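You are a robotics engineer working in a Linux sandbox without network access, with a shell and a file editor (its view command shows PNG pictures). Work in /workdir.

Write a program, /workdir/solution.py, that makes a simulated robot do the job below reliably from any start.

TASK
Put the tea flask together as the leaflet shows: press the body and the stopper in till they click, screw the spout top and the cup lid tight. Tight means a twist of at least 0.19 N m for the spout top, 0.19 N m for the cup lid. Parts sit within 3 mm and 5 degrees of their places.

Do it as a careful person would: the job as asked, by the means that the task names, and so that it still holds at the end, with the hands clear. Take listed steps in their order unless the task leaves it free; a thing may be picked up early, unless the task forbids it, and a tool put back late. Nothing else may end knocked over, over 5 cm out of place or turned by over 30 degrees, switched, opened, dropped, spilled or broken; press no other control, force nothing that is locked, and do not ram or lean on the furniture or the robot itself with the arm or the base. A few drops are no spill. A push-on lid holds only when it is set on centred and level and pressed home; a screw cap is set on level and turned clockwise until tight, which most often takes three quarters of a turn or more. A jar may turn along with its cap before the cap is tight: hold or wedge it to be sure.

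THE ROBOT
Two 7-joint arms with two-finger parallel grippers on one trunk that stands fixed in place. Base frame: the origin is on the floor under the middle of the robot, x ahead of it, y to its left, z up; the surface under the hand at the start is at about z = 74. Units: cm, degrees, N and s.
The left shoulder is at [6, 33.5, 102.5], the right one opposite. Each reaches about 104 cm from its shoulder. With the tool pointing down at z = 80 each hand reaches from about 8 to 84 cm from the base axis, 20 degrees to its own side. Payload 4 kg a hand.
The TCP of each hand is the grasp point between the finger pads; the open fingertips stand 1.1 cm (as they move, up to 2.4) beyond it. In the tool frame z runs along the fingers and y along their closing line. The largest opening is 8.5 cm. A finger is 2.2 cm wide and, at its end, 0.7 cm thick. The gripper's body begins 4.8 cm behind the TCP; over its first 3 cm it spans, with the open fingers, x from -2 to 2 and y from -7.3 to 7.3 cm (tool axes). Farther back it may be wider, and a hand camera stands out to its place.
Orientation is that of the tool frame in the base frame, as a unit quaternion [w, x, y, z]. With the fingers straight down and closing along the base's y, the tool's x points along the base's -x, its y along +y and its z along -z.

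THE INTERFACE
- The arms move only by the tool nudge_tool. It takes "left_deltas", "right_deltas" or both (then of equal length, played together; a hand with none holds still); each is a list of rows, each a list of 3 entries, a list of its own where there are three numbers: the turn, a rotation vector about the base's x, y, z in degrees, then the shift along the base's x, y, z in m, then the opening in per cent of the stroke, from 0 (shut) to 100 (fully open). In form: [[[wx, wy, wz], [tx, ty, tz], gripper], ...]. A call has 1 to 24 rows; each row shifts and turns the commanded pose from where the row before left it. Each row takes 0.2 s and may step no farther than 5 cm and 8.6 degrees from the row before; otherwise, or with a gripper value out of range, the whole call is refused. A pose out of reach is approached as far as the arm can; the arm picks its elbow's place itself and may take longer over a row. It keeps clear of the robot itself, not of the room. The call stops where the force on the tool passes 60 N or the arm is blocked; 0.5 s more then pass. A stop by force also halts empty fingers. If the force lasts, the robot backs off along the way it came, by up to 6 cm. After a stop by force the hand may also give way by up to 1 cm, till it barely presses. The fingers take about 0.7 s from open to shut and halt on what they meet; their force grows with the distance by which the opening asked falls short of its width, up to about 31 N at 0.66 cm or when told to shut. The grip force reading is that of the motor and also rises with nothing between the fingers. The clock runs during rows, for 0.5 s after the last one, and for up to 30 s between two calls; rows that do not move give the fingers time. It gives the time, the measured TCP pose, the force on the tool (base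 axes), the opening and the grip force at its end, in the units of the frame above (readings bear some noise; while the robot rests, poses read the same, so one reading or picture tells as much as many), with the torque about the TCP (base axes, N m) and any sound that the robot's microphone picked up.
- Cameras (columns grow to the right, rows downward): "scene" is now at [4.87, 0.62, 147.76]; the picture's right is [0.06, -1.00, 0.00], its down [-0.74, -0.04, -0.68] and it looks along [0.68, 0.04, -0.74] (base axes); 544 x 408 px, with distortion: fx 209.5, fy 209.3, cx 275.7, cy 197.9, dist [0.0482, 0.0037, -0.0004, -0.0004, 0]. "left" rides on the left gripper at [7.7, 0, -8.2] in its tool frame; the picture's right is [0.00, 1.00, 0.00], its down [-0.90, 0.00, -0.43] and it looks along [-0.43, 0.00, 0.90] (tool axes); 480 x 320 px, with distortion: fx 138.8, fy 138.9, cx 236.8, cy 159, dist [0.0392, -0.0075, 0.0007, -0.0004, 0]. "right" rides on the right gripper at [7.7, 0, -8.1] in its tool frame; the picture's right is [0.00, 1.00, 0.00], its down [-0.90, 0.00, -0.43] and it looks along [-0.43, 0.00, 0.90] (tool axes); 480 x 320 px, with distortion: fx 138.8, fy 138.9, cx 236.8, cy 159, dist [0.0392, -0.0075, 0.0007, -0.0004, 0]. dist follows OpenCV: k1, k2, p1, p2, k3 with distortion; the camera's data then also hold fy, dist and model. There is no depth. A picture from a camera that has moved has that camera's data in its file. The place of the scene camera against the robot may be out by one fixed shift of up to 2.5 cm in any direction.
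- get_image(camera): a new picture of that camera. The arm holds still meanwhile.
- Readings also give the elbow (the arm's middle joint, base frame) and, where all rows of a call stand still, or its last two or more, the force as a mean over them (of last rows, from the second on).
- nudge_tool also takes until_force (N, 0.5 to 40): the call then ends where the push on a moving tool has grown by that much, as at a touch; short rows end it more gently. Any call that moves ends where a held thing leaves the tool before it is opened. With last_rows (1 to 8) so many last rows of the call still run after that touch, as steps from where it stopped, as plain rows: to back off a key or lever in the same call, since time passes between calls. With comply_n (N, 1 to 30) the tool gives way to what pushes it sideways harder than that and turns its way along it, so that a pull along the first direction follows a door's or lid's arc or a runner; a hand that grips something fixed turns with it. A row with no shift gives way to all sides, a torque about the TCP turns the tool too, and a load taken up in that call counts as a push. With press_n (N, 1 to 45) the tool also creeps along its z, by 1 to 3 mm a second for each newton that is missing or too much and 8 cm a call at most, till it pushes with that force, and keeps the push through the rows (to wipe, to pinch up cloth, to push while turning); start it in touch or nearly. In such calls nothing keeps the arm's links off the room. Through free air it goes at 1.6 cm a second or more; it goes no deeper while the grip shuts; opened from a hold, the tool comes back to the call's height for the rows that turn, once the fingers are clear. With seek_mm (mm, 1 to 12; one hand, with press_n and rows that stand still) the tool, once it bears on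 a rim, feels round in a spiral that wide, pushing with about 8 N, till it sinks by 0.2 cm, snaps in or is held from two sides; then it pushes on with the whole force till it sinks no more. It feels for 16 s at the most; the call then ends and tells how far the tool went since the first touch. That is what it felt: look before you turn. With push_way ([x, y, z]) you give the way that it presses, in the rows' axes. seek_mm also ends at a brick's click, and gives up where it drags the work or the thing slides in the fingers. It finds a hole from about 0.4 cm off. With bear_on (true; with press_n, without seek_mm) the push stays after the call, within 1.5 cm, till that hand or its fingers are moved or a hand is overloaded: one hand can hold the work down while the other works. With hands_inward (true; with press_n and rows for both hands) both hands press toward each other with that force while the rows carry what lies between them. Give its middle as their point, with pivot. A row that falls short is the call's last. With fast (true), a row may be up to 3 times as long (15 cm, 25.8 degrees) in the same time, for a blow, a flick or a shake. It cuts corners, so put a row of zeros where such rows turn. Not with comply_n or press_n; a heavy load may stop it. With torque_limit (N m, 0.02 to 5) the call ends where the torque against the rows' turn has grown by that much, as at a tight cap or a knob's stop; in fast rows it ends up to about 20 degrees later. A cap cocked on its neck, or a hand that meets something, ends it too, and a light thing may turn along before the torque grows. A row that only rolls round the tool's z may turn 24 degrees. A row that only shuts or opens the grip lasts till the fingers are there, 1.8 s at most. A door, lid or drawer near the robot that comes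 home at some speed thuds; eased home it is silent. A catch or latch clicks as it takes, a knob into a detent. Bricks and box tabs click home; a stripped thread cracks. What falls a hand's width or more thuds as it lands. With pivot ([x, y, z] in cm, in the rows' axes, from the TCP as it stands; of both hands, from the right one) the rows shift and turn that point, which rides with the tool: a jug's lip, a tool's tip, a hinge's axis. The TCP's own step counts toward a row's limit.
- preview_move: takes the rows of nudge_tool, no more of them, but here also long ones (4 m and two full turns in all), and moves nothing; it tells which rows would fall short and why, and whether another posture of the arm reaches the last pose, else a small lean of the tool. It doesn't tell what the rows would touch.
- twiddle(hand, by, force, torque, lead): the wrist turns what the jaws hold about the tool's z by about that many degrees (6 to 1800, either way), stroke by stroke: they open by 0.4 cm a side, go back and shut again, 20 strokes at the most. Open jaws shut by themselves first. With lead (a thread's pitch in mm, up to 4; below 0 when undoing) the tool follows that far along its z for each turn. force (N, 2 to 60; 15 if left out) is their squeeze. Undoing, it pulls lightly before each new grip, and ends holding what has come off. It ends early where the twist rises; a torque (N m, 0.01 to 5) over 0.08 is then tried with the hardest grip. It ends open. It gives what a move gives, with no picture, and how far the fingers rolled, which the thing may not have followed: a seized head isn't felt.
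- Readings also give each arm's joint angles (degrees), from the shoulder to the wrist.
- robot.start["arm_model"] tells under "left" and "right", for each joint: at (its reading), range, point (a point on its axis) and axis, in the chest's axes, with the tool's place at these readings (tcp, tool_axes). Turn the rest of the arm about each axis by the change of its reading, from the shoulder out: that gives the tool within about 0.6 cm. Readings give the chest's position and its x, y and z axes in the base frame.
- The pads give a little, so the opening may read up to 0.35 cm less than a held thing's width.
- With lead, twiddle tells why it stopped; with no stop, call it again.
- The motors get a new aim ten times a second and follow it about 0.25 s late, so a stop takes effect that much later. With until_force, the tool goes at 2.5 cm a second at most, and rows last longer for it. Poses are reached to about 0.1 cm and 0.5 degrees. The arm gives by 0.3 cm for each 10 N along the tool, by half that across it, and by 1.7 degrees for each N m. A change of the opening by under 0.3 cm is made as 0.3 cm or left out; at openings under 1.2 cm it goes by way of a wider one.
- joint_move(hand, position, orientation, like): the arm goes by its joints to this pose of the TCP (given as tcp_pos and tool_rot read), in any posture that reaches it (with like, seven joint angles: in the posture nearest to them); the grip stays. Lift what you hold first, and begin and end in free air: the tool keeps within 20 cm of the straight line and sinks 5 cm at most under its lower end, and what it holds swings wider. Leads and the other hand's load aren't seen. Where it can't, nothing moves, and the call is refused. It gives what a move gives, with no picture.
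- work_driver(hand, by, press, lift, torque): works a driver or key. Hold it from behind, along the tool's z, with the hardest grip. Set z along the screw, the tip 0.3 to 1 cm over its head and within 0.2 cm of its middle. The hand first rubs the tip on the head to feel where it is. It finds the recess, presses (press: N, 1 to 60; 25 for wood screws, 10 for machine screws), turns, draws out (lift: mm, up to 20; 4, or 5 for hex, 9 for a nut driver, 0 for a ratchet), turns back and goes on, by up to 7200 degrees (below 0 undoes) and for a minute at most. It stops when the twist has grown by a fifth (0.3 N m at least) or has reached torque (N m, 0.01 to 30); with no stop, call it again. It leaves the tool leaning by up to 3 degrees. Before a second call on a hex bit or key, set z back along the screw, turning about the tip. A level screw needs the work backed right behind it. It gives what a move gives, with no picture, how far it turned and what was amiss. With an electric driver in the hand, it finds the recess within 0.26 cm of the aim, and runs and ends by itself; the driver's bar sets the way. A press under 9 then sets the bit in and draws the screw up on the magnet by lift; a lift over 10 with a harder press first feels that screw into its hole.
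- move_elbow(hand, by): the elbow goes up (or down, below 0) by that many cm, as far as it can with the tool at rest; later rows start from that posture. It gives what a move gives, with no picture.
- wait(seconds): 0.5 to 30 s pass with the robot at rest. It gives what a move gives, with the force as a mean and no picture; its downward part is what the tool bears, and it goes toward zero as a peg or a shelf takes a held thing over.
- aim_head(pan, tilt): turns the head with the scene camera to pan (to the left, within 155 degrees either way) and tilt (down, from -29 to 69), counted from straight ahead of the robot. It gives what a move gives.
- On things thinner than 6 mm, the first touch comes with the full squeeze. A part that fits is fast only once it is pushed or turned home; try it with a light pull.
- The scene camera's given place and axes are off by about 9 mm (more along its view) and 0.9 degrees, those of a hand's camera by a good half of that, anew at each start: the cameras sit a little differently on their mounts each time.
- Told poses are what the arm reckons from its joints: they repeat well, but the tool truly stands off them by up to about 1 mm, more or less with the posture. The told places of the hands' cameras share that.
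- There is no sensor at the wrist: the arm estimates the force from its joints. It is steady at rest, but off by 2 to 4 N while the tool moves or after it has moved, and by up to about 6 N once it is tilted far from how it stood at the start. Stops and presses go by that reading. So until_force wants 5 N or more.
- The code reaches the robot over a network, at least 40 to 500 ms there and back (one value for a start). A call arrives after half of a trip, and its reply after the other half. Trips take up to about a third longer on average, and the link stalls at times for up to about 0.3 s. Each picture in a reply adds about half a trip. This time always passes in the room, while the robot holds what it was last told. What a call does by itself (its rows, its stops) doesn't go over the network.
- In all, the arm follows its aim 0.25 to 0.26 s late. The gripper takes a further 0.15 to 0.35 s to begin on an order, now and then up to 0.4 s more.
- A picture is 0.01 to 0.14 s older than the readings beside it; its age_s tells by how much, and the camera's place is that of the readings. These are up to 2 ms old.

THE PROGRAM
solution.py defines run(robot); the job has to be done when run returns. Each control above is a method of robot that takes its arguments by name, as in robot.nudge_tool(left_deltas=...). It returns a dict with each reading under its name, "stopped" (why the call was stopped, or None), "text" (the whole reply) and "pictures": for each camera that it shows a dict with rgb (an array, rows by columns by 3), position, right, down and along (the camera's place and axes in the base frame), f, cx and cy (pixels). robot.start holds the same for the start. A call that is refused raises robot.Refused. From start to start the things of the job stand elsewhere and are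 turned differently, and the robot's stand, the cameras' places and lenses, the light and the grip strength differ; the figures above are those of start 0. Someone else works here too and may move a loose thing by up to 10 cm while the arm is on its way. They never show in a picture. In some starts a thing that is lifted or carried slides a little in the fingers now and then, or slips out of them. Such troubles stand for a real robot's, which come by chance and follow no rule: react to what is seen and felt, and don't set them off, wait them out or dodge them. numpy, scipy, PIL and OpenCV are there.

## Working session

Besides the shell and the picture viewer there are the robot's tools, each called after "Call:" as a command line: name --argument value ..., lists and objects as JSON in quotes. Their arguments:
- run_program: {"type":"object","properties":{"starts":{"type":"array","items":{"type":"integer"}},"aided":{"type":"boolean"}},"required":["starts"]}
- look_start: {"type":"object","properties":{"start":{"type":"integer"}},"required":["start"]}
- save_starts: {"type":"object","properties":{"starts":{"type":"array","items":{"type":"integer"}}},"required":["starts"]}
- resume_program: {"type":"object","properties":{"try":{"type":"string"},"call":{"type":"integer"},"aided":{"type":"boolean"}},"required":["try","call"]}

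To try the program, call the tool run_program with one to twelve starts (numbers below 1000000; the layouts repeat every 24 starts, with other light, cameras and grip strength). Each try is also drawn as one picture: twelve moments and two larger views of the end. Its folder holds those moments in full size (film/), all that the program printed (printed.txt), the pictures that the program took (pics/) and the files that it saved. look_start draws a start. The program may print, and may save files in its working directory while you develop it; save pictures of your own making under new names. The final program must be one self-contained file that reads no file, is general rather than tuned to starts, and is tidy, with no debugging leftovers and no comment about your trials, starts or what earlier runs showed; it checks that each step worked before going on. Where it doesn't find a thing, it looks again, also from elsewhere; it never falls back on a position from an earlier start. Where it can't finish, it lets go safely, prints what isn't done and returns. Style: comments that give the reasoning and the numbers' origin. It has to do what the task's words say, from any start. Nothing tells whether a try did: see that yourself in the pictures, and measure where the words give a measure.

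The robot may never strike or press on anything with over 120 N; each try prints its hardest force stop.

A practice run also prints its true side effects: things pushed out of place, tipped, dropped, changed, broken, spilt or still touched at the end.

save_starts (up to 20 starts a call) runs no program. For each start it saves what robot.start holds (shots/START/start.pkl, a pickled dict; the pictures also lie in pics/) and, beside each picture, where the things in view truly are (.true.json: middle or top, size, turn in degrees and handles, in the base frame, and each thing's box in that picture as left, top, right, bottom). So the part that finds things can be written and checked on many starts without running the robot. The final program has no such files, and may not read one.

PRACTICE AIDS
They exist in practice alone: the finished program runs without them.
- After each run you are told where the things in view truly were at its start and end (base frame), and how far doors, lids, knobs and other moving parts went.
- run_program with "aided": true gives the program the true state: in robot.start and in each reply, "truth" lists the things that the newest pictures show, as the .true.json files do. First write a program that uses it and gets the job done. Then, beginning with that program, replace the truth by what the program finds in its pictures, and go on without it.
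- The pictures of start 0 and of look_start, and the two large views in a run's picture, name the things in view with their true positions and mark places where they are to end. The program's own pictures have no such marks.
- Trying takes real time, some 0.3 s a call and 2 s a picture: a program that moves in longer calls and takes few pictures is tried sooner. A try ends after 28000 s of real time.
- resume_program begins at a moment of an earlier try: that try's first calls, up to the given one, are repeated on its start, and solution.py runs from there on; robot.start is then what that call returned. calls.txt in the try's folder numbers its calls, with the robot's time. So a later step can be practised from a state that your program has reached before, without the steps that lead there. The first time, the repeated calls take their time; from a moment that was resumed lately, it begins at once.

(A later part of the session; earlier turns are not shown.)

View /workdir/tmp/a.png

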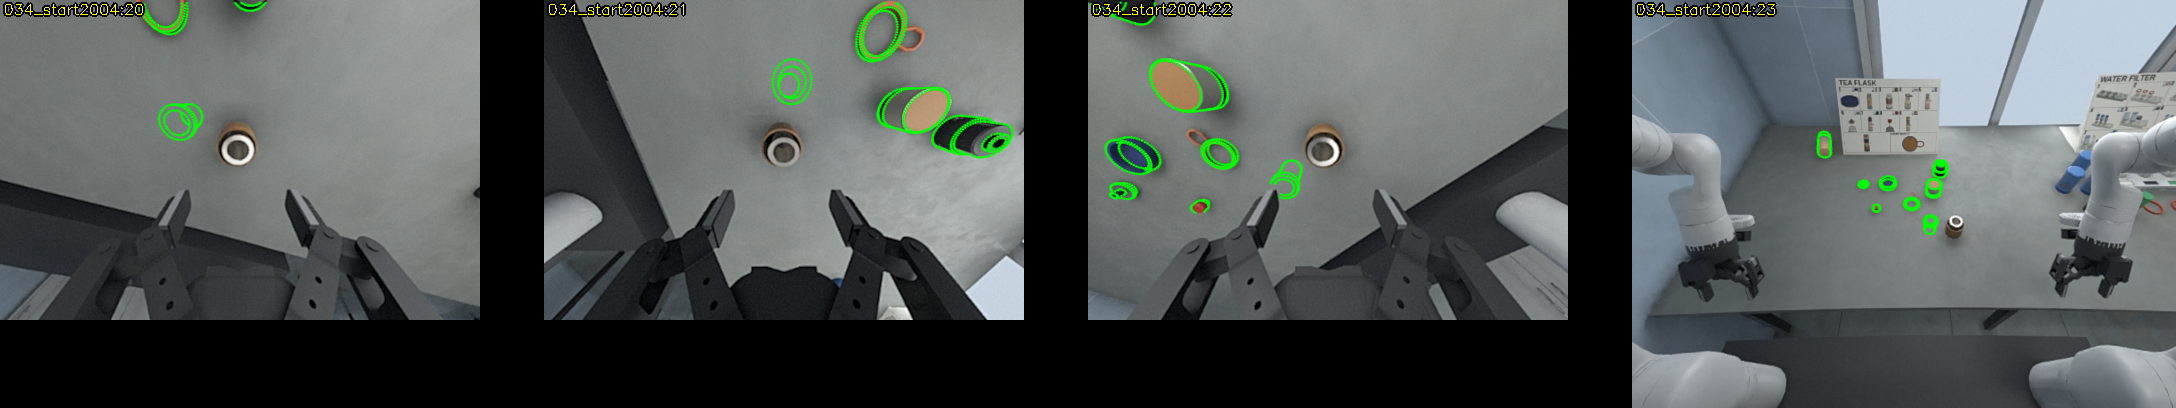

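```bash
cd /workdir; cat dev/build.sh; wc -l src/*.py; awk 'length>110' src/*.py; cat src/10_head.py src/20_parts.py
```

```text
#!/bin/bash
cd /workdir
if [ "$1" = final ]; then cat src/*.py > solution.py; else cat src/*.py dev/debug.py $@ > solution.py; fi
python3 -c "exec(open('solution.py').read())" && wc -l solution.py
   115 src/10_head.py
   217 src/20_parts.py
   425 src/30_vision.py
   177 src/40_arms.py
   277 src/50_plan.py
   749 src/60_job.py
  1960 total
"""Puts the tea flask together as its leaflet shows.

Every part is a body of revolution of known outline, so it is found and measured by laying that
outline over the pictures. The parts are first set out upright within the left hand's reach. Then
the left hand brings them from above, one by one, while the right hand, held level, watches the
joint from the side and steadies the flask. Units: cm, degrees, N; base frame unless said otherwise.
"""
from collections import namedtuple
from functools import cached_property, lru_cache
from itertools import product

import cv2
import numpy as np
from scipy.ndimage import binary_fill_holes
from scipy.optimize import least_squares
from scipy.spatial.transform import Rotation

TABLE = 74.0                    # height of the work top, from the robot's description
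ROOM = ((28.0, 100.0), (-54.0, 48.0))      # x and y of the table between its front edge, the wall on
                                           # the left and the other kit on the right
EX, EY, UP = np.eye(3)


class GiveUp(Exception):
    """The job can't be finished."""


class Mishap(Exception):
    """A step went wrong in a way that looking again and retrying can mend."""


# ---------------------------------------------------------------------------------------------
# Geometry
# ---------------------------------------------------------------------------------------------

def unit(v):
    return v / np.maximum(np.linalg.norm(v, axis=-1, keepdims=True), 1e-9)


def turn(vector):
    """The rotation matrix of a rotation vector in degrees."""
    return Rotation.from_rotvec(np.radians(vector)).as_matrix()


def turn_between(start, end):
    """The rotation vector, in degrees, that takes one orientation to another."""
    return np.degrees(Rotation.from_matrix(end @ start.T).as_rotvec())


def wrap(angle):
    return (angle + 180) % 360 - 180


def ramp(x, zero, one):
    return np.clip((x - zero) / (one - zero), 0, 1)


def grid(xs, ys, z=TABLE):
    return np.stack(np.meshgrid(xs, ys, [z], indexing="ij"), -1).reshape(-1, 3)


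def bearing(v):
    return np.degrees(np.arctan2(v[1], v[0]))


def heading(angle):
    return np.array([np.cos(np.radians(angle)), np.sin(np.radians(angle)), 0.0])


def flat(v):
    return np.hypot(v[..., 0], v[..., 1])


def leaning(yaw, tilt=0.0):
    """A part's orientation: its x toward yaw, then its axis tipped over toward that side."""
    return turn(yaw * UP) @ turn(tilt * EY)


def pointing(yaw, pitch=0.0, lean=0.0):
    """A tool orientation: fingers down, camera toward yaw, then the fingers swung that way by
    pitch, and to the left of it by lean."""
    return turn(yaw * UP) @ turn(lean * EX) @ turn(-pitch * EY) @ turn(180 * EX)


class Pose(namedtuple("Pose", "p R")):
    """A position and a rotation matrix."""

    def __matmul__(self, other):
        return Pose(self.p + self.R @ other.p, self.R @ other.R)

    def inverse(self):
        return Pose(-self.R.T @ self.p, self.R.T)

    def world(self, points):
        return self.p + points @ self.R.T

    def local(self, points):
        return (points - self.p) @ self.R

    def shifted(self, by):
        return Pose(self.p + by, self.R)

    def resembles(self, other):
        return np.allclose(self.p, other.p, atol=1.0) and np.allclose(self.R, other.R, atol=0.1)

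    @property
    def tilt(self):
        """The angle of the z axis from straight up."""
        return np.degrees(np.arccos(np.clip(self.R[2, 2], -1, 1)))

    @property
    def lying(self):
        return 20 < self.tilt < 160


# ---------------------------------------------------------------------------------------------
# The parts
# ---------------------------------------------------------------------------------------------

BLUE, CORK, ORANGE, RED, BLACK, STEEL, HOLLOW, PEACH, CREAM, TAN, GROUND = range(11)


class Part:
    """A body of revolution, its origin in the middle of its underside.

    outlines: closed, anticlockwise lists of (radius, height, material of the face that begins
    there). reach: the fingertips come down to that height on it. tilts: the angles of its axis at
    which it can rest on the table. loop: points along anything that sticks out of it."""

    def __init__(self, name, outlines, reach, tilts, loop=np.zeros((0, 3))):
        self.name, self.reach, self.tilts, self.loop = name, reach, tilts, loop
        self.outlines = [np.array(outline, float) for outline in outlines]
        table = np.vstack(self.outlines)
        self.corner, self.material = table[:, :2], table[:, 2].astype(int)
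        self.run = np.vstack([np.roll(o, -1, 0) for o in self.outlines])[:, :2] - self.corner
        self.normal = unit(self.run[:, ::-1] * [1, -1])
        self.previous = np.concatenate([np.roll(rows, 1) for rows in np.split(
            np.arange(len(table)), np.cumsum([len(o) for o in self.outlines])[:-1])])
        self.radius, self.height = self.corner.max(0)
        self.middle = self.height / 2 * UP
        self.hull = np.vstack([loop] + [r * heading(angle) + z * UP for r, z in self.corner
                                        for angle in range(0, 360, 30)])

    def width(self, low, high):
        """Its greatest width between two heights."""
        z0, z1 = self.corner[:, 1], self.corner[:, 1] + self.run[:, 1]
        return 2 * self.corner[(np.maximum(z0, z1) > low) & (np.minimum(z0, z1) < high), 0].max()

    def grip(self, pose, R, along=None):
        """The pose in which a tool with orientation R grips it, and its width there.

        Its axis passes through the pads 1 cm from their tips. Unless told where along it, they go
        as far as they may: from above to its reach, from below to just past its middle."""
        axis = pose.R[:, 2]
        tips = np.array([[-1.1, 0, 1.0], [1.1, 0, 1.0]]) @ R.T
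        if axis @ R[:, 2] < 0.1:
            width, deepest = self.width(self.reach, np.inf), self.reach - (tips @ axis).min()
        else:
            end = min(self.height - 0.15, max(2.5, 0.55 * self.height))
            width, deepest = self.width(0, end), end - (tips @ axis).max()
        centre = pose.p + (along or deepest) * axis
        centre[2] = max(centre[2], TABLE + 0.15 - tips[:, 2].min())
        return Pose(centre - (fingertip(width) - 1.0) * R[:, 2], R), width

    def footprints(self, pose):
        """Rows of (x, y, x, y, radius, top): strips with round ends that cover it from above."""
        inset = min(0.4 * self.radius, self.height / 2)
        ends = pose.world(np.outer([inset, self.height - inset], UP))
        top = pose.world(self.hull)[:, 2].max()
        rows = [[*ends[0, :2], *ends[1, :2], self.radius, top]]
        if len(self.loop):
            rows.append([*ends[0, :2], *pose.world(self.loop.mean(0))[:2], 1.3, top])
        return rows

    def resting(self, where, R):
        """The pose with that orientation in which it rests on the table, its middle over where."""
        offset, tilt = R @ self.middle, np.arccos(np.clip(R[2, 2], -1, 1))
        lowest = (self.corner @ [-np.sin(tilt), np.cos(tilt)]).min()
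        return Pose(np.array([where[0] - offset[0], where[1] - offset[1], TABLE - lowest]), R)

    def cast(self, pose, eye, rays):
        """Distance to the first face that each ray meets (inf if none), and its material."""
        o, d = pose.local(eye), (rays @ pose.R)[:, None, :]
        a, b = self.normal.T
        rest = (self.normal * self.corner).sum(1) - b * o[2]     # a face is a*r + b*z = constant
        qa = a * a * flat(d) ** 2 - (b * d[..., 2]) ** 2
        qb = a * a * (d[..., :2] @ o[:2]) + rest * b * d[..., 2]
        qc = a * a * (o[:2] @ o[:2]) - rest ** 2
        square = np.where(np.abs(a) < 1e-6, 0.0, qb * qb - qa * qc)
        with np.errstate(invalid="ignore", divide="ignore"):
            t = (-qb + np.array([-1, 1])[:, None, None] * np.sqrt(square)) / qa
            hit = o + t[..., None] * d
            dr, dz = flat(hit) - self.corner[:, 0], hit[..., 2] - self.corner[:, 1]
            share = (dr * self.run[:, 0] + dz * self.run[:, 1]) / (self.run ** 2).sum(1)
            good = (t > 0) & (share >= 0) & (share <= 1) & (np.abs(dr * a + dz * b) < 1e-3)
        t = np.where(good, t, np.inf).min(0)
        return t.min(1), self.material[t.argmin(1)]

    def edges(self, pose, eye, spacing):
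        """Points, tangents and weights along the lines that show as edges from eye. The points
        stand a hair off the surface, so that the face they belong to doesn't hide them."""
        o = pose.local(eye)
        toward, rho = np.arctan2(o[1], o[0]), max(flat(o), 1e-6)
        rows = []

        def add(angle, r, z, outward, around, up, weight):
            c, s = np.cos(angle), np.sin(angle)
            rows.append(np.column_stack(np.broadcast_arrays(
                r * c, r * s, z, outward * c - around * s, outward * s + around * c, up, weight)))

        for i, (r, z) in enumerate(self.corner):
            before, after = self.normal[self.previous[i]], self.normal[i]
            if r > 0:
                count = int(np.clip(2 * np.pi * r / spacing, 12, 90))
                angle = toward + (np.arange(count) + 0.5) * 2 * np.pi / count
                front = [n[0] * (rho * np.cos(angle - toward) - r) + n[1] * (o[2] - z) > 0
                         for n in (before, after)]
                materials = {self.material[self.previous[i]], self.material[i]}
                # A contour or a change of material always shows; a sharp crease only by shading.
                # The body's peach fades into its cream without an edge.
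                inner = 0.3 if before @ after < 0.5 else 0.0
                if len(materials) > 1 and materials != {PEACH, CREAM}:
                    inner = 1.0
                weight = np.where(front[0] != front[1], 1.0, inner * front[0])
                off = 0.008 * unit(before + after)
                add(angle, r + off[0], z + off[1], 0, 1, 0, weight * 2 * np.pi * r / count)
            if after[0] > 0.1:
                cos = (r - after[1] * (o[2] - z) / after[0]) / rho
                length = np.linalg.norm(self.run[i])
                count = int(np.ceil(length / spacing))
                spots = self.corner[i] + 0.008 * after + np.outer((np.arange(count) + 0.5) / count,
                                                                   self.run[i])
                outward, up = self.run[i] / length
                for side in (-1, 1) if abs(cos) < 1 else ():
                    add(toward + side * np.arccos(cos), *spots.T, outward, 0, up, length / count)
        rows = np.vstack(rows)
        rows = rows[rows[:, 6] > 0]
        points = pose.world(rows[:, :3])
        seen = self.spares(pose, eye, points)
        return points[seen], rows[seen, 3:6] @ pose.R.T, rows[seen, 6]

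    def spares(self, pose, eye, points):
        """Whether each point can be seen past this part."""
        return self.cast(pose, eye, unit(points - eye))[0] > np.linalg.norm(points - eye, axis=1) - 0.03


# The outlines were measured in close side views of the parts held in the fingers.
BOOT = Part("boot", [[
    (0, 0, BLUE), (2.9, 0, BLUE), (3.1, 0.2, BLUE), (3.1, 1.6, BLUE), (2.8, 1.6, BLUE),
    (2.68, 1.5, BLUE), (2.68, 0.4, BLUE), (0, 0.4, BLUE)]], 0.3, (0, 90, 180))
BODY = Part("body", [[
    (0, 0, PEACH), (2.4, 0, PEACH), (2.6, 0.2, PEACH), (2.6, 5.0, CREAM), (2.6, 9.6, CREAM),
    (2.45, 9.8, CREAM), (2.2, 9.8, STEEL), (2.2, 12.3, STEEL), (2.12, 12.4, STEEL),
    (1.95, 12.4, HOLLOW), (1.95, 0.5, HOLLOW), (0, 0.5, STEEL)]], 7.0, (90, 0, 180))
SLEEVE = Part("cork sleeve", [[
    (2.7, 0, CORK), (2.95, 0, CORK), (2.95, 4.8, CORK), (2.7, 4.8, CORK)]], 3.0, (0, 90))
RING = Part("carry ring", [[
    (2.3, 0, ORANGE), (2.7, 0, ORANGE), (2.7, 0.8, ORANGE), (2.3, 0.8, ORANGE)]], 0.15, (0,),
    loop=np.array([heading(a) * [1.55, 1.15, 0] + [4.1, 0, 0.4] for a in range(-100, 101, 20)]))
BASKET = Part("tea basket", [[
    (0, 0, STEEL), (1.5, 0, STEEL), (1.75, 0.25, STEEL), (1.75, 5.2, STEEL), (2.1, 5.2, STEEL),
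    (2.1, 6.1, STEEL), (1.5, 6.1, HOLLOW), (1.5, 0.3, HOLLOW), (0, 0.3, STEEL)]], 5.3, (0, 86, 180))
LID = Part("strainer lid", [[
    (0, 0, STEEL), (1.4, 0, STEEL), (1.4, 0.6, STEEL), (1.8, 0.6, STEEL), (1.8, 0.88, STEEL),
    (0.58, 0.88, BLACK), (0.58, 2.05, BLACK), (0, 2.05, BLACK)]], 1.1, (0, 136))
SPOUT = Part("spout top", [[
    (2.33, 0, BLACK), (2.73, 0, BLACK), (2.75, 2.8, BLACK), (2.35, 2.8, BLACK), (2.35, 4.85, BLACK),
    (2.2, 5.0, BLACK), (1.18, 5.0, BLACK), (1.18, 5.6, BLACK), (0.8, 5.6, BLACK), (0.8, 4.4, BLACK),
    (2.25, 4.4, BLACK)]], 1.2, (0, 90, 147))
STOPPER = Part("stopper", [[
    (0, 0, RED), (0.68, 0, RED), (0.75, 0.08, RED), (0.75, 0.8, RED), (1.2, 0.8, RED),
    (1.2, 1.9, RED), (1.1, 2.0, RED), (0, 2.0, RED)]], 0.95, (0, 90, 180))
CUP = Part("cup lid", [[
    (2.38, 0, STEEL), (2.68, 0, STEEL), (2.74, 0.13, BLACK), (2.72, 1.2, STEEL), (2.7, 4.68, STEEL),
    (2.53, 4.8, TAN), (0, 4.8, TAN), (0, 4.5, HOLLOW), (2.38, 4.5, HOLLOW)]], 2.2, (0, 90, 180))
PARTS = (BOOT, BODY, SLEEVE, RING, BASKET, LID, SPOUT, STOPPER, CUP)      # the leaflet's order

# Heights over the table of a part's underside, which follow from the outlines. mouth: there it
# begins to fit closely on its host. stop: the hand lowers it that far. seat: there it ends.
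# The caps stop on their threads, two turns of 0.35 cm above their seats. The sleeve stops where the
# palm nears the neck, and slides the rest of the way.
Joint = namedtuple("Joint", "host mouth stop seat")
JOINTS = {BOOT: Joint(None, 0.0, 0.0, 0.0), BODY: Joint(BOOT, 1.6, 0.4, 0.4),
          SLEEVE: Joint(BODY, 10.2, 4.6, 1.6), RING: Joint(BODY, 12.8, 10.2, 10.2),
          BASKET: Joint(BODY, 12.8, 7.6, 7.6), LID: Joint(BASKET, 13.7, 13.1, 13.1),
          SPOUT: Joint(BODY, 13.7, 11.8, 11.1), STOPPER: Joint(SPOUT, 16.7, 15.9, 15.9),
          CUP: Joint(SPOUT, 16.1, 14.65, 13.9)}
PRESSED, SCREWED = (BODY, STOPPER), (SPOUT, CUP)


def assembled(parts):
    """These parts in their seats, as one part; it can be gripped like the body."""
    outlines = [part.outlines[0] + [0, JOINTS[part].seat, 0] for part in parts]
    return Part("flask", outlines, JOINTS[BODY].seat + BODY.reach, (0, 93))


# ---------------------------------------------------------------------------------------------
# The hand's shape
# ---------------------------------------------------------------------------------------------

def fingertip(opening):
    """How far the tips stand beyond the TCP: 1.1 when open, 2.4 when shut, on a 5.75 cm link."""
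    return np.sqrt(5.75 ** 2 - (opening / 2 - 0.55) ** 2) - 3.3


def hand_boxes(opening):
    """The hand as boxes (low corner, high corner) in the tool frame, the two pads first; from the
    robot's description and from pictures of one hand taken by the other."""
    h, tip = opening / 2, fingertip(opening)
    finger = [[(-1.1, h, tip - 3.8), (1.1, h + 0.7, tip)],
              [(-0.8, h + 0.7, tip - 3.8), (0.8, h + 1.4, tip - 0.6)],
              [(-1.9, h - 0.1, tip - 5.6), (1.9, h + 3.1, tip - 3.7)],
              [(-1.9, min(h, 2.0), -9.0), (1.9, 6.1 + 0.28 * h, tip - 5.6)]]
    boxes = []
    for low, high in finger:
        boxes += [[low, high], [(low[0], -high[1], low[2]), (high[0], -low[1], high[2])]]
    return np.array(boxes + [[(-2.0, -4.2, -10.0), (2.0, 4.2, -4.7)],        # palm
                             [(-5.4, -1.6, -11.7), (-2.8, 1.6, -7.9)],       # box on its back
                             [(-3.9, -3.9, -33.0), (3.9, 3.9, -9.9)],        # wrist
                             [(3.5, -4.7, -16.0), (8.0, 4.7, -13.4)],        # the wrist's own visor
                             [(6.1, -1.4, -11.2), (9.3, 1.4, -8.0)]])        # camera


@lru_cache(maxsize=None)
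def hand_points(opening, first_box=0):
    """Points at most 2 cm apart on the surface of the hand's boxes, from the given box on."""
    clouds = []
    for low, high in hand_boxes(opening)[first_box:]:
        ticks = [np.linspace(a, b, int(np.ceil((b - a) / 2)) + 1) for a, b in zip(low, high)]
        cloud = np.stack(np.meshgrid(*ticks), -1).reshape(-1, 3)
        clouds.append(cloud[((cloud == low) | (cloud == high)).any(1)])
    return np.vstack(clouds)
```

```bash
cd /workdir; cat src/30_vision.py
```

```text
# ---------------------------------------------------------------------------------------------
# Seeing
# ---------------------------------------------------------------------------------------------

def sharpened(rgb):
    """A soft lens's picture made as sharp as a middling one's, so that the same bounds serve all.

    An edge's slope falls with the root of its blur's variance. So the strongest edges' slopes under
    two smoothings tell that variance, which is 1.1 square pixels for a good lens."""
    def slopes(smoothing):
        grey = cv2.GaussianBlur(rgb.mean(2), (0, 0), smoothing)
        return cv2.dilate(np.hypot(cv2.Sobel(grey, -1, 1, 0), cv2.Sobel(grey, -1, 0, 1)), None) + 1e-3

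    fine, coarse = slopes(0.7), slopes(2.0)
    ratio = np.median((fine / coarse)[coarse >= np.percentile(coarse, 97)])
    variance = (2.0 ** 2 - 0.7 ** 2) / max(ratio ** 2 - 1, 1.5)
    detail = rgb - cv2.GaussianBlur(rgb, (0, 0), 1.3)
    return np.clip(rgb + 1.3 ** 2 * max(variance - 1.1, 0) * detail, 0, 255).astype(np.float32)


class Picture:
    """A picture with its camera's true place, and how far each line of sight is free of the robot."""

    def __init__(self, camera, shot, robot_boxes):
        self.camera = camera
        self.rgb = sharpened(shot["rgb"].astype(np.float32))
        self.size = np.array(self.rgb.shape[1::-1])
        self.focal = np.array([shot["f"], shot.get("fy", shot["f"])], float)
        self.centre = np.array([shot["cx"], shot["cy"]], float)
        self.dist = np.array(shot.get("dist", np.zeros(5)), float)
        axes = np.column_stack([shot["right"], shot["down"], shot["along"]])
        self.told = Pose(np.array(shot["position"], float), Rotation.from_matrix(axes).as_matrix())
        self.robot_boxes = robot_boxes
        self.pose = self.told

    def project(self, points):
        """Pixels of points; those out of the lens model's range land far outside the picture."""
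        v = self.pose.local(points)
        xy = v[..., :2] / np.maximum(v[..., 2:], 1e-3)
        x, y = xy[..., 0], xy[..., 1]
        k1, k2, p1, p2, _ = self.dist
        r2 = x * x + y * y
        gain = 1 + k1 * r2 + k2 * r2 * r2 + 2 * p1 * y + 2 * p2 * x
        uv = np.stack([x * gain + p2 * r2, y * gain + p1 * r2], -1) * self.focal + self.centre
        return np.where((r2 < 5)[..., None], uv, -1e3)

    def inside(self, uv, margin=2):
        return ((uv >= margin) & (uv < self.size - 1 - margin)).all(-1)

    def hidden(self, points, pad=0.15):
        """Whether the robot's own boxes, grown by pad, stand between the camera and each point."""
        result = np.zeros(len(points), bool)
        for frame, boxes in self.robot_boxes:
            eye, way = frame.local(self.pose.p), (points - self.pose.p) @ frame.R
            with np.errstate(divide="ignore", invalid="ignore"):
                t = (boxes + np.array([[-pad], [pad]]) - eye) / way[:, None, None, :]
            enter, leave = t.min(2).max(2), t.max(2).min(2)
            result |= ((enter < leave) & (enter < 1) & (leave > 0)).any(1)
        return result

    def pixel_size(self, point):
        return max(self.pose.local(point)[2], 3.0) / self.focal[0]

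    @cached_property
    def rays(self):
        """Unit rays in the camera's axes through every third pixel."""
        u, v = np.meshgrid(*(np.arange(1.0, n + 1, 3) for n in self.size))
        seen = xy = (np.stack([u, v], -1) - self.centre) / self.focal
        for _ in range(4):
            r2 = (xy ** 2).sum(-1, keepdims=True)
            xy = seen / (1 + self.dist[0] * r2 + self.dist[1] * r2 * r2)
        return unit(np.dstack([xy, np.ones(u.shape)]))

    @cached_property
    def steps(self):
        """The strength of the colour step at or next to each pixel, across each of six directions."""
        soft = cv2.GaussianBlur(self.rgb, (0, 0), 0.7)
        du, dv = (cv2.Sobel(soft, -1, *order, scale=0.25) for order in ((1, 0), (0, 1)))
        step = np.array([np.linalg.norm(du * c + dv * s, axis=2)
                         for c, s, _ in np.float32([heading(30 * k) for k in range(6)])])
        strength = step_strength(step, soft.mean(2)) * (step / (step.max(0) + 1e-3)) ** 3
        return np.array([cv2.dilate(layer, np.ones((3, 3), np.uint8)) for layer in strength])

    def survey_table(self, leaflet, pad):
        """Works out how well each pixel suits each material, and which pixels show the table's room.

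        Light and colour cast vary, so colours are taken relative to the bare table, whose shading
        is fitted as a smooth surface that parts and shadows don't pull on."""
        rays = self.rays.reshape(-1, 3) @ self.pose.R.T
        ends = self.pose.p + rays * ((self.pose.p[2] - TABLE) / np.maximum(-rays[:, 2:], 0.02))
        free = ~self.hidden(ends, pad)
        if leaflet is not None:
            free &= ~leaflet.hides(self.pose.p, ends)
        bare = (free & in_area(ends, ROOM)).reshape(self.rays.shape[:2])
        self.free = self.open = cv2.resize(free.reshape(bare.shape).astype(np.uint8), None, fx=3,
                                           fy=3, interpolation=cv2.INTER_NEAREST)
        logs = np.log(cv2.GaussianBlur(self.rgb, (0, 0), 0.6) + 6)
        u, v = np.meshgrid(*(np.linspace(-1, 1, n, dtype=np.float32) for n in self.size))
        basis = np.dstack([np.ones_like(u), u, v, u * u, u * v, v * v])
        rows, cols = np.minimum(np.array(np.nonzero(bare)) * 3 + 1, self.size[::-1, None] - 1)
        terms, values = basis[rows, cols], logs[rows, cols]
        colour = np.median(values if len(values) else logs.reshape(-1, 3), 0)
        level, shade = (values - colour).mean(1), np.zeros(6)
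        for width in (0.3, 0.15, 0.08, 0.05):
            weighted = terms.T / (1 + ((level - terms @ shade) / width) ** 2) ** 2
            shade = np.linalg.solve(weighted @ terms + np.eye(6), weighted @ level)
        ratio = np.exp(logs - colour - np.clip(basis @ shade, -0.6, 0.6)[..., None])
        self.fitness = material_fitness(ratio.astype(np.float32))

    def exclude(self, placed):
        """Leaves out the pixels that these parts, of known pose, account for."""
        self.free = self.open.copy()
        for part, pose in placed:
            uv = self.project(pose.world(part.hull))
            if self.inside(uv, 0).any() and uv.min() > -999:
                outline = cv2.convexHull(np.rint(uv).astype(np.int32))
                cv2.fillConvexPoly(self.free, outline, 0)
                cv2.polylines(self.free, [outline], True, 0, 2)

    def lookup(self, points):
        """Row and column of each point, and whether that pixel can be used."""
        uv = self.project(points)
        col, row = np.moveaxis(np.clip(np.rint(uv), 0, self.size - 1).astype(int), -1, 0)
        return row, col, self.inside(uv, 0) & (self.free[row, col] > 0)


def material_fitness(ratio):
    """From 0 to 1 for each material. Shine and blur change a colour's strength but hardly its hue,
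    so the hue decides; the bounds enclose nineteen in twenty pixels of each material."""
    mean = ratio.mean(2)
    a, b = (ratio[..., 0] - ratio[..., 1]) / mean, (ratio[..., 1] - ratio[..., 2]) / mean
    hue, tint, light = np.degrees(np.arctan2(b, a)), np.hypot(a, b), np.log(mean)

    def coloured(middle, width, weakest):
        return ramp(np.abs(hue - middle), 2 * width, width) * ramp(tint, weakest, 1.8 * weakest)

    grey = ramp(tint, 0.3, 0.18)
    metal = grey * (0.4 + 0.6 * ramp(np.abs(light), 0.1, 0.3))     # it may mirror the table
    fitness = {BLUE: coloured(-105, 12, 0.14) * ramp(light, 0.1, -0.2),
               CORK: coloured(37, 6, 0.2) * ramp(light, 0.3, 0.0),
               TAN: coloured(37, 6, 0.15) * ramp(light, -0.6, -0.3),
               PEACH: coloured(39, 8, 0.09) * ramp(tint, 0.5, 0.38) * ramp(light, -0.7, -0.3),
               ORANGE: coloured(20, 5, 0.15), RED: coloured(0, 5, 0.2),
               BLACK: ramp(tint, 0.22, 0.12) * ramp(light, -0.15, -0.55),
               HOLLOW: grey * ramp(light, -0.05, -0.5), STEEL: metal, CREAM: metal,
               GROUND: ramp(tint, 0.14, 0.07) * ramp(light, 0.35, 0.18) * ramp(light, -0.8, -0.45)}
    return np.array([fitness[m] for m in range(GROUND + 1)], np.float32)


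def step_strength(step, level):
    """From 0 to 1 for a colour step over two pixels. Grain and soft shadows make steps of a few
    grey levels; real edges make a fifth of the brightness or more."""
    contrast = (step / (8 + 0.2 * level)) ** 2
    return contrast / (1 + contrast)


def in_area(points, area):
    (x0, x1), (y0, y1) = area
    return (x0 < points[..., 0]) & (points[..., 0] < x1) & (y0 < points[..., 1]) & (points[..., 1] < y1)


def colour_scores(picture, part, pose, shifts, ground=0.75):
    """How well the colours suit the part at pose, moved by each of some small shifts (0 to 1):
    its faces must show their materials, and ground is the share that rests on table around it."""
    eye, middle = picture.pose.p, pose.world(part.middle)
    gap = max(0.4, 1.5 * picture.pixel_size(middle))
    half = 1.1 * np.hypot(part.radius, part.height / 2) + gap + 0.3
    way = unit(middle - eye)
    across = unit(np.cross(way, UP + 0.01 * EX))
    ticks = np.linspace(-half, half, 36)
    plane = (middle + ticks[:, None, None] * across + ticks[:, None] * np.cross(way, across)).reshape(-1, 3)
    rays = unit(plane - eye)
    distance, material = part.cast(pose, eye, rays)
    hit = np.isfinite(distance)
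    plane[hit] = eye + rays[hit] * distance[hit, None]
    cell = ticks[1] - ticks[0]
    outside = ~binary_fill_holes(hit.reshape(36, 36))    # the table inside a tube is too dark to tell
    away = cell * cv2.distanceTransform(outside.astype(np.uint8), cv2.DIST_L2, 3).ravel()
    material = np.where(hit, material, np.where((away >= gap) & (away < gap + 1.1 * cell), GROUND, -1))
    total, weights, around = 0.0, 1e-6, 0.0
    for m in set(material) - {-1}:
        points = plane[material == m]
        weight = np.sqrt(len(points))                    # small faces, like a knob, tell much
        points = points[np.unique(np.linspace(0, len(points) - 1, 40).astype(int))]
        row, col, usable = picture.lookup(points + shifts[:, None])
        score = np.where(usable, picture.fitness[m, row, col], 0.5 if m == GROUND else 0.15).mean(1)
        if m == GROUND:
            around = score
        else:
            total, weights = total + weight * np.log(score + 0.05), weights + weight
    return np.maximum(np.exp(total / weights) - 0.05, 0) * (1 - ground + ground * around)


def edge_scores(picture, part, pose, shifts):
    """The share of the part's edges that the picture shows, at pose moved by each shift."""
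    points, along, length = part.edges(pose, picture.pose.p, 0.5)
    step = picture.project(points + 0.01 * along) - picture.project(points)
    weight = length * np.linalg.norm(step, axis=1) + 1e-9
    way = np.rint(np.degrees(np.arctan2(step[:, 0], -step[:, 1])) / 30).astype(int) % 6
    row, col, usable = picture.lookup(points + shifts[:, None])
    return np.where(usable, picture.steps[way, row, col], 0.2) @ weight / weight.sum()


def scan(picture, part, orientations, area, count):
    """The few likeliest resting poses of a part within an area of the table, by colours and edges."""
    (x0, x1), (y0, y1) = area
    centre = np.array([(x0 + x1) / 2, (y0 + y1) / 2, TABLE])
    step = np.clip(1.2 * picture.pixel_size(centre), 0.35, 0.6) * (1.5 if part is BODY else 1)
    spots = grid(np.arange(x0, x1, step), np.arange(y0, y1, step))
    # Only spots with something other than table at the part's middle are worth scoring.
    row, col, usable = picture.lookup(spots + min(part.height / 2, part.radius) * UP)
    marked = cv2.blur(picture.fitness[list(set(part.material) - {CREAM})].max(0), (2, 2))
    span = 2 * int(np.ceil(part.radius / picture.pixel_size(centre))) + 1
    spots = spots[usable & (cv2.dilate(marked, np.ones((span, span), np.uint8))[row, col] > 0.55)]
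    # A part looks much the same within a tile a third as wide as it is far away.
    tile = np.linalg.norm(centre - picture.pose.p) / 3
    tiles = np.unique(np.floor(spots[:, :2] / tile), axis=0, return_inverse=True)[1].ravel()
    scores = np.zeros((len(spots), len(orientations)))
    for t in set(tiles):
        mine = spots[tiles == t]
        for k, R in enumerate(orientations):
            pose, shifts = part.resting(mine.mean(0), R), mine - mine.mean(0)
            scores[tiles == t, k] = np.sqrt(colour_scores(picture, part, pose, shifts)
                                            * edge_scores(picture, part, pose, shifts))
    best, poses = scores.max(1), []
    while len(poses) < count and len(best) and best.max() > 0.2:
        i = best.argmax()
        poses.append(part.resting(spots[i], orientations[scores[i].argmax()]))
        best[flat(spots - spots[i]) < part.radius / 2] = 0
    return poses


Sighting = namedtuple("Sighting", "score fit")


def examine(picture, part, pose, slack=1.0, others=()):
    """Fits a resting part near pose, and scores the result by its edges and colours together."""
    swing = (0, 0, 10) if pose.lying else (0, 0, 0)
    reach = np.clip(slack / picture.pixel_size(pose.p), 3, 8)
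    fit = fit_edges(picture, part, pose, (slack, slack, 0), swing, others, reach)
    if part is RING:
        fit = fit._replace(pose=turned_to_loop(picture, fit.pose))
    return Sighting(likeness(picture, part, fit) * np.sqrt(ramp(fit.share, 0.2, 0.6)), fit)


def likeness(picture, part, fit, ground=0.75):
    return np.sqrt(fit.match * colour_scores(picture, part, fit.pose, np.zeros((1, 3)), ground)[0])


def turned_to_loop(picture, pose):
    """The ring's pose, turned about its axis to where its loop shows; as it was if none does."""
    turns = [pose.R @ leaning(angle) for angle in range(0, 360, 3)]
    row, col, usable = picture.lookup(np.array([Pose(pose.p, R).world(RING.loop) for R in turns]))
    score = (picture.fitness[[ORANGE, CORK, RED]][:, row, col].max(0) * usable).mean(1)
    score = sum(np.roll(score, k) for k in range(-2, 3)) / 5
    return Pose(pose.p, turns[score.argmax()]) if score.max() > 0.2 else pose


class Leaflet:
    """The instruction board. It is 42 by 31 cm and leans back by 35 degrees; its frame has the
    origin in the middle of its foot, x to the back and y to the left."""
    SLOPE = np.array([np.sin(np.radians(35)), 0, np.cos(np.radians(35))])

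    def __init__(self, foot, yaw):
        self.pose = Pose(np.array([*foot[:2], TABLE]), leaning(yaw))

    @classmethod
    def find(cls, picture):
        """Finds it by two drawings: the blue boot at top left and the brown top view at bottom right."""
        angle = np.radians(np.arange(0, 360, 45))
        feet = grid(np.arange(65, 125, 1.0), np.arange(-35, 45, 1.0))
        best = (0.5, None)
        for yaw in range(-24, 25, 3):
            score = 0
            for material, left, up, wide, high in ((BLUE, 16.3, 22.2, 3.7, 2.4), (CORK, -8.4, 5.4, 3.2, 3.2)):
                for size, sign in ((0.7, 1), (1.4, -1)):
                    ring = (np.outer(left + size * wide * np.cos(angle), EY)
                            + np.outer(up + size * high * np.sin(angle), cls.SLOPE))
                    row, col, _ = picture.lookup(feet[:, None] + ring @ leaning(yaw).T)
                    score = score + sign * picture.fitness[material, row, col].mean(1) / 2
            if score.max() > best[0]:
                best = (score.max(), cls(feet[score > score.max() - 0.02].mean(0), yaw))
        return best[1]

    def hides(self, eye, points):
        start, way = self.pose.local(eye), (points - eye) @ self.pose.R
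        normal = np.cross(EY, self.SLOPE)
        t = -(start @ normal) / np.where(np.abs(way @ normal) < 1e-9, 1e-9, way @ normal)
        hit = start + t[:, None] * way
        return (t > 0) & (t < 1) & (np.abs(hit[:, 1]) < 22) & (hit @ self.SLOPE < 33)


def visible_edges(picture, part, pose, others=()):
    """The part's edge points that the picture can show: points, pixels, normals, weights (pixels
    of edge for each point), and the share that they make of all its edges."""
    eye = picture.pose.p
    points, along, length = part.edges(pose, eye, 2.0 * picture.pixel_size(pose.world(part.middle)))
    uv = picture.project(points)
    step = (picture.project(points + 0.01 * along) - uv) / 0.01
    seen = picture.inside(uv) & ~picture.hidden(points)
    for other, other_pose in others:
        if in_the_way(other, other_pose, eye, points):
            seen &= other.spares(other_pose, eye, points)
    return (points[seen], uv[seen], unit(step[seen, ::-1] * [1, -1]),
            (length * np.linalg.norm(step, axis=1))[seen], length[seen].sum() / max(length.sum(), 1e-6))


def in_the_way(part, pose, eye, points):
    """A quick test by the sphere around a part: may it hide any of the points?"""
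    offside = np.cross(unit(points - eye), pose.world(part.middle) - eye)
    return (np.linalg.norm(offside, axis=1) < np.hypot(part.radius, part.height / 2)).any()


def edge_candidates(picture, uv, normals, reach):
    """Offsets (px) and strengths (0 to 1) of the colour steps along each normal."""
    along = np.arange(-reach - 1.5, reach + 1.6, 0.5)
    spots = (uv[:, None] + along[:, None] * normals[:, None]).astype(np.float32)
    side = (normals[:, None, ::-1] * [1, -1]).astype(np.float32)
    colour = sum(cv2.remap(picture.rgb, spots + k * side, None, cv2.INTER_LINEAR,
                           borderMode=cv2.BORDER_REPLICATE) for k in (-1, 0, 1)) / 3
    step = np.linalg.norm(colour[:, 4:] - colour[:, :-4], axis=2)
    level = colour[:, 2:-2].mean(2)
    low, mid, high = step[:, :-2], step[:, 1:-1], step[:, 2:]
    peak = (mid >= low) & (mid > high)
    shift = 0.25 * (high - low) / np.maximum(2 * mid - low - high, 1e-3)
    return along[3:-3] + np.where(peak, shift, 0), peak * step_strength(mid, level[:, 1:-1])


Fit = namedtuple("Fit", "pose match share information")


def fit_edges(picture, part, pose, shift, swing=(0, 0, 0), others=(), reach=4.0):
    """Moves a part's pose till its edges lie on those in the picture.

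    shift and swing are how far (cm, degrees) it may be off along and about the base's axes. Each
    point weighs all the steps near it, under a window that narrows, so that stray edges drop out.
    match is the share of the edges in view that were found, share that of the edges in view."""
    spread = np.maximum(np.concatenate([shift, np.radians(swing)]), 1e-4)
    moved = np.zeros(6)
    for window in (reach, min(reach, 3.0), 2.0):
        points, uv, normals, weight, share = visible_edges(picture, part, pose, others)
        if len(points) < 8:
            return Fit(pose, 0.0, 0.0, np.zeros((3, 3)))
        offsets, strength = edge_candidates(picture, uv, normals, window)
        middle = pose.world(part.middle)
        slope = np.column_stack([((picture.project(points + 0.01 * axis) - uv) * normals).sum(1)
                                 for axis in np.eye(3)]) / 0.01
        slope = np.hstack([slope, np.cross(points - middle, slope)])
        step = np.zeros(6)
        for width in np.geomspace(window / 2, 0.6, 8):
            error = offsets - (slope @ step)[:, None]
            belief = strength * np.exp(-0.5 * (error / width) ** 2)
            found = np.minimum(belief.sum(1), 1)
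            belief *= (weight / (belief.sum(1) + 0.15))[:, None] / (2 * width) ** 2
            information = (slope.T * belief.sum(1)) @ slope
            step = np.linalg.solve(information + np.diag(spread ** -2),
                                   slope.T @ (belief * offsets).sum(1) - moved / spread ** 2)
        moved += step
        R = turn(np.degrees(step[3:]))
        pose = Pose(middle + step[:3] + R @ (pose.p - middle), R @ pose.R)
    return Fit(pose, weight @ found / weight.sum(), share, information[:3, :3])


def likeliest(picture, part, tilts, area, others, count=3, yaw=0):
    """Sightings of a part resting at any of these tilts within an area, the best first. Where the
    picture doesn't tell which way it is turned, it is given the yaw."""
    picture.exclude(others)
    sightings = []
    for tilt in tilts:
        orientations = [leaning(yaw + angle, tilt) for angle in (range(0, 360, 15) if tilt % 180 else [0])]
        for pose in scan(picture, part, orientations, area, count):
            score, fit = examine(picture, part, pose, others=others)
            # Seen from below most parts have few edges, which are easily matched by chance.
            sightings.append(Sighting(score * (0.88 if tilt > 120 else 1), fit))
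    return sorted(sightings, key=lambda sighting: -sighting.score)


def square(spot, half):
    return (spot[0] - half, spot[0] + half), (spot[1] - half, spot[1] + half)


class Mount:
    """How a camera sits off its told place, learnt from its views of parts standing on the table.

    Each stay of a part is one unknown spot, and all views of it must agree. shift is how far (cm)
    the camera may be off, slack how far the spots may be from where they are believed to be."""

    def __init__(self, shift, slack):
        self.spread, self.slack = np.repeat([shift, 1.0], 3), slack
        self.error, self.notes, self.spots, self.solved = np.zeros(6), [], {}, 0

    def correct(self, picture):
        picture.pose = picture.told @ Pose(self.error[:3], turn(self.error[3:]))

    def note(self, picture, part, pose, others, stay, believed):
        """Keeps where a part appears to be, seen from the camera, with the weight that this has."""
        fit = fit_edges(picture, part, pose, (0.5, 0.5, 0.5), others=others, reach=3.0)
        if fit.match > 0.4 and fit.share > 0.6:
            R, point = picture.pose.R, picture.pose.local(fit.pose.world(part.middle))
            # The outline's own errors add about 0.5 mm, and 2 % to a distance told by size.
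            variance = (np.linalg.inv(R.T @ fit.information @ R + 1e-3 * np.eye(3))
                        + 0.05 ** 2 * np.eye(3) + 0.02 ** 2 * np.outer(point, point))
            self.spots.setdefault(stay, believed.world(part.middle))
            self.notes.append((list(self.spots).index(stay), *picture.told, point,
                               np.linalg.cholesky(np.linalg.inv(variance)).T))

    def solve(self):
        if not self.notes:
            return
        which, eyes, axes, points, weights = map(np.array, zip(*self.notes))
        spots = np.array(list(self.spots.values()))

        def misfit(x):
            moves = x[6:].reshape(-1, 2)
            told = np.einsum("ni,nij->nj", (spots + moves @ np.eye(2, 3))[which] - eyes, axes)
            off = (told - x[:3]) @ turn(x[3:6]) - points
            return np.concatenate([np.einsum("nij,nj->ni", weights, off).ravel(),
                                   x[:6] / self.spread, moves.ravel() / self.slack])

        x = np.concatenate([self.error, np.zeros(2 * len(spots))])
        for loss in ("soft_l1", "cauchy"):          # the first converges widely, the second drops strays
            x = least_squares(misfit, x, loss=loss, max_nfev=40).x
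        self.error, self.solved = x[:6], len(self.notes)
```

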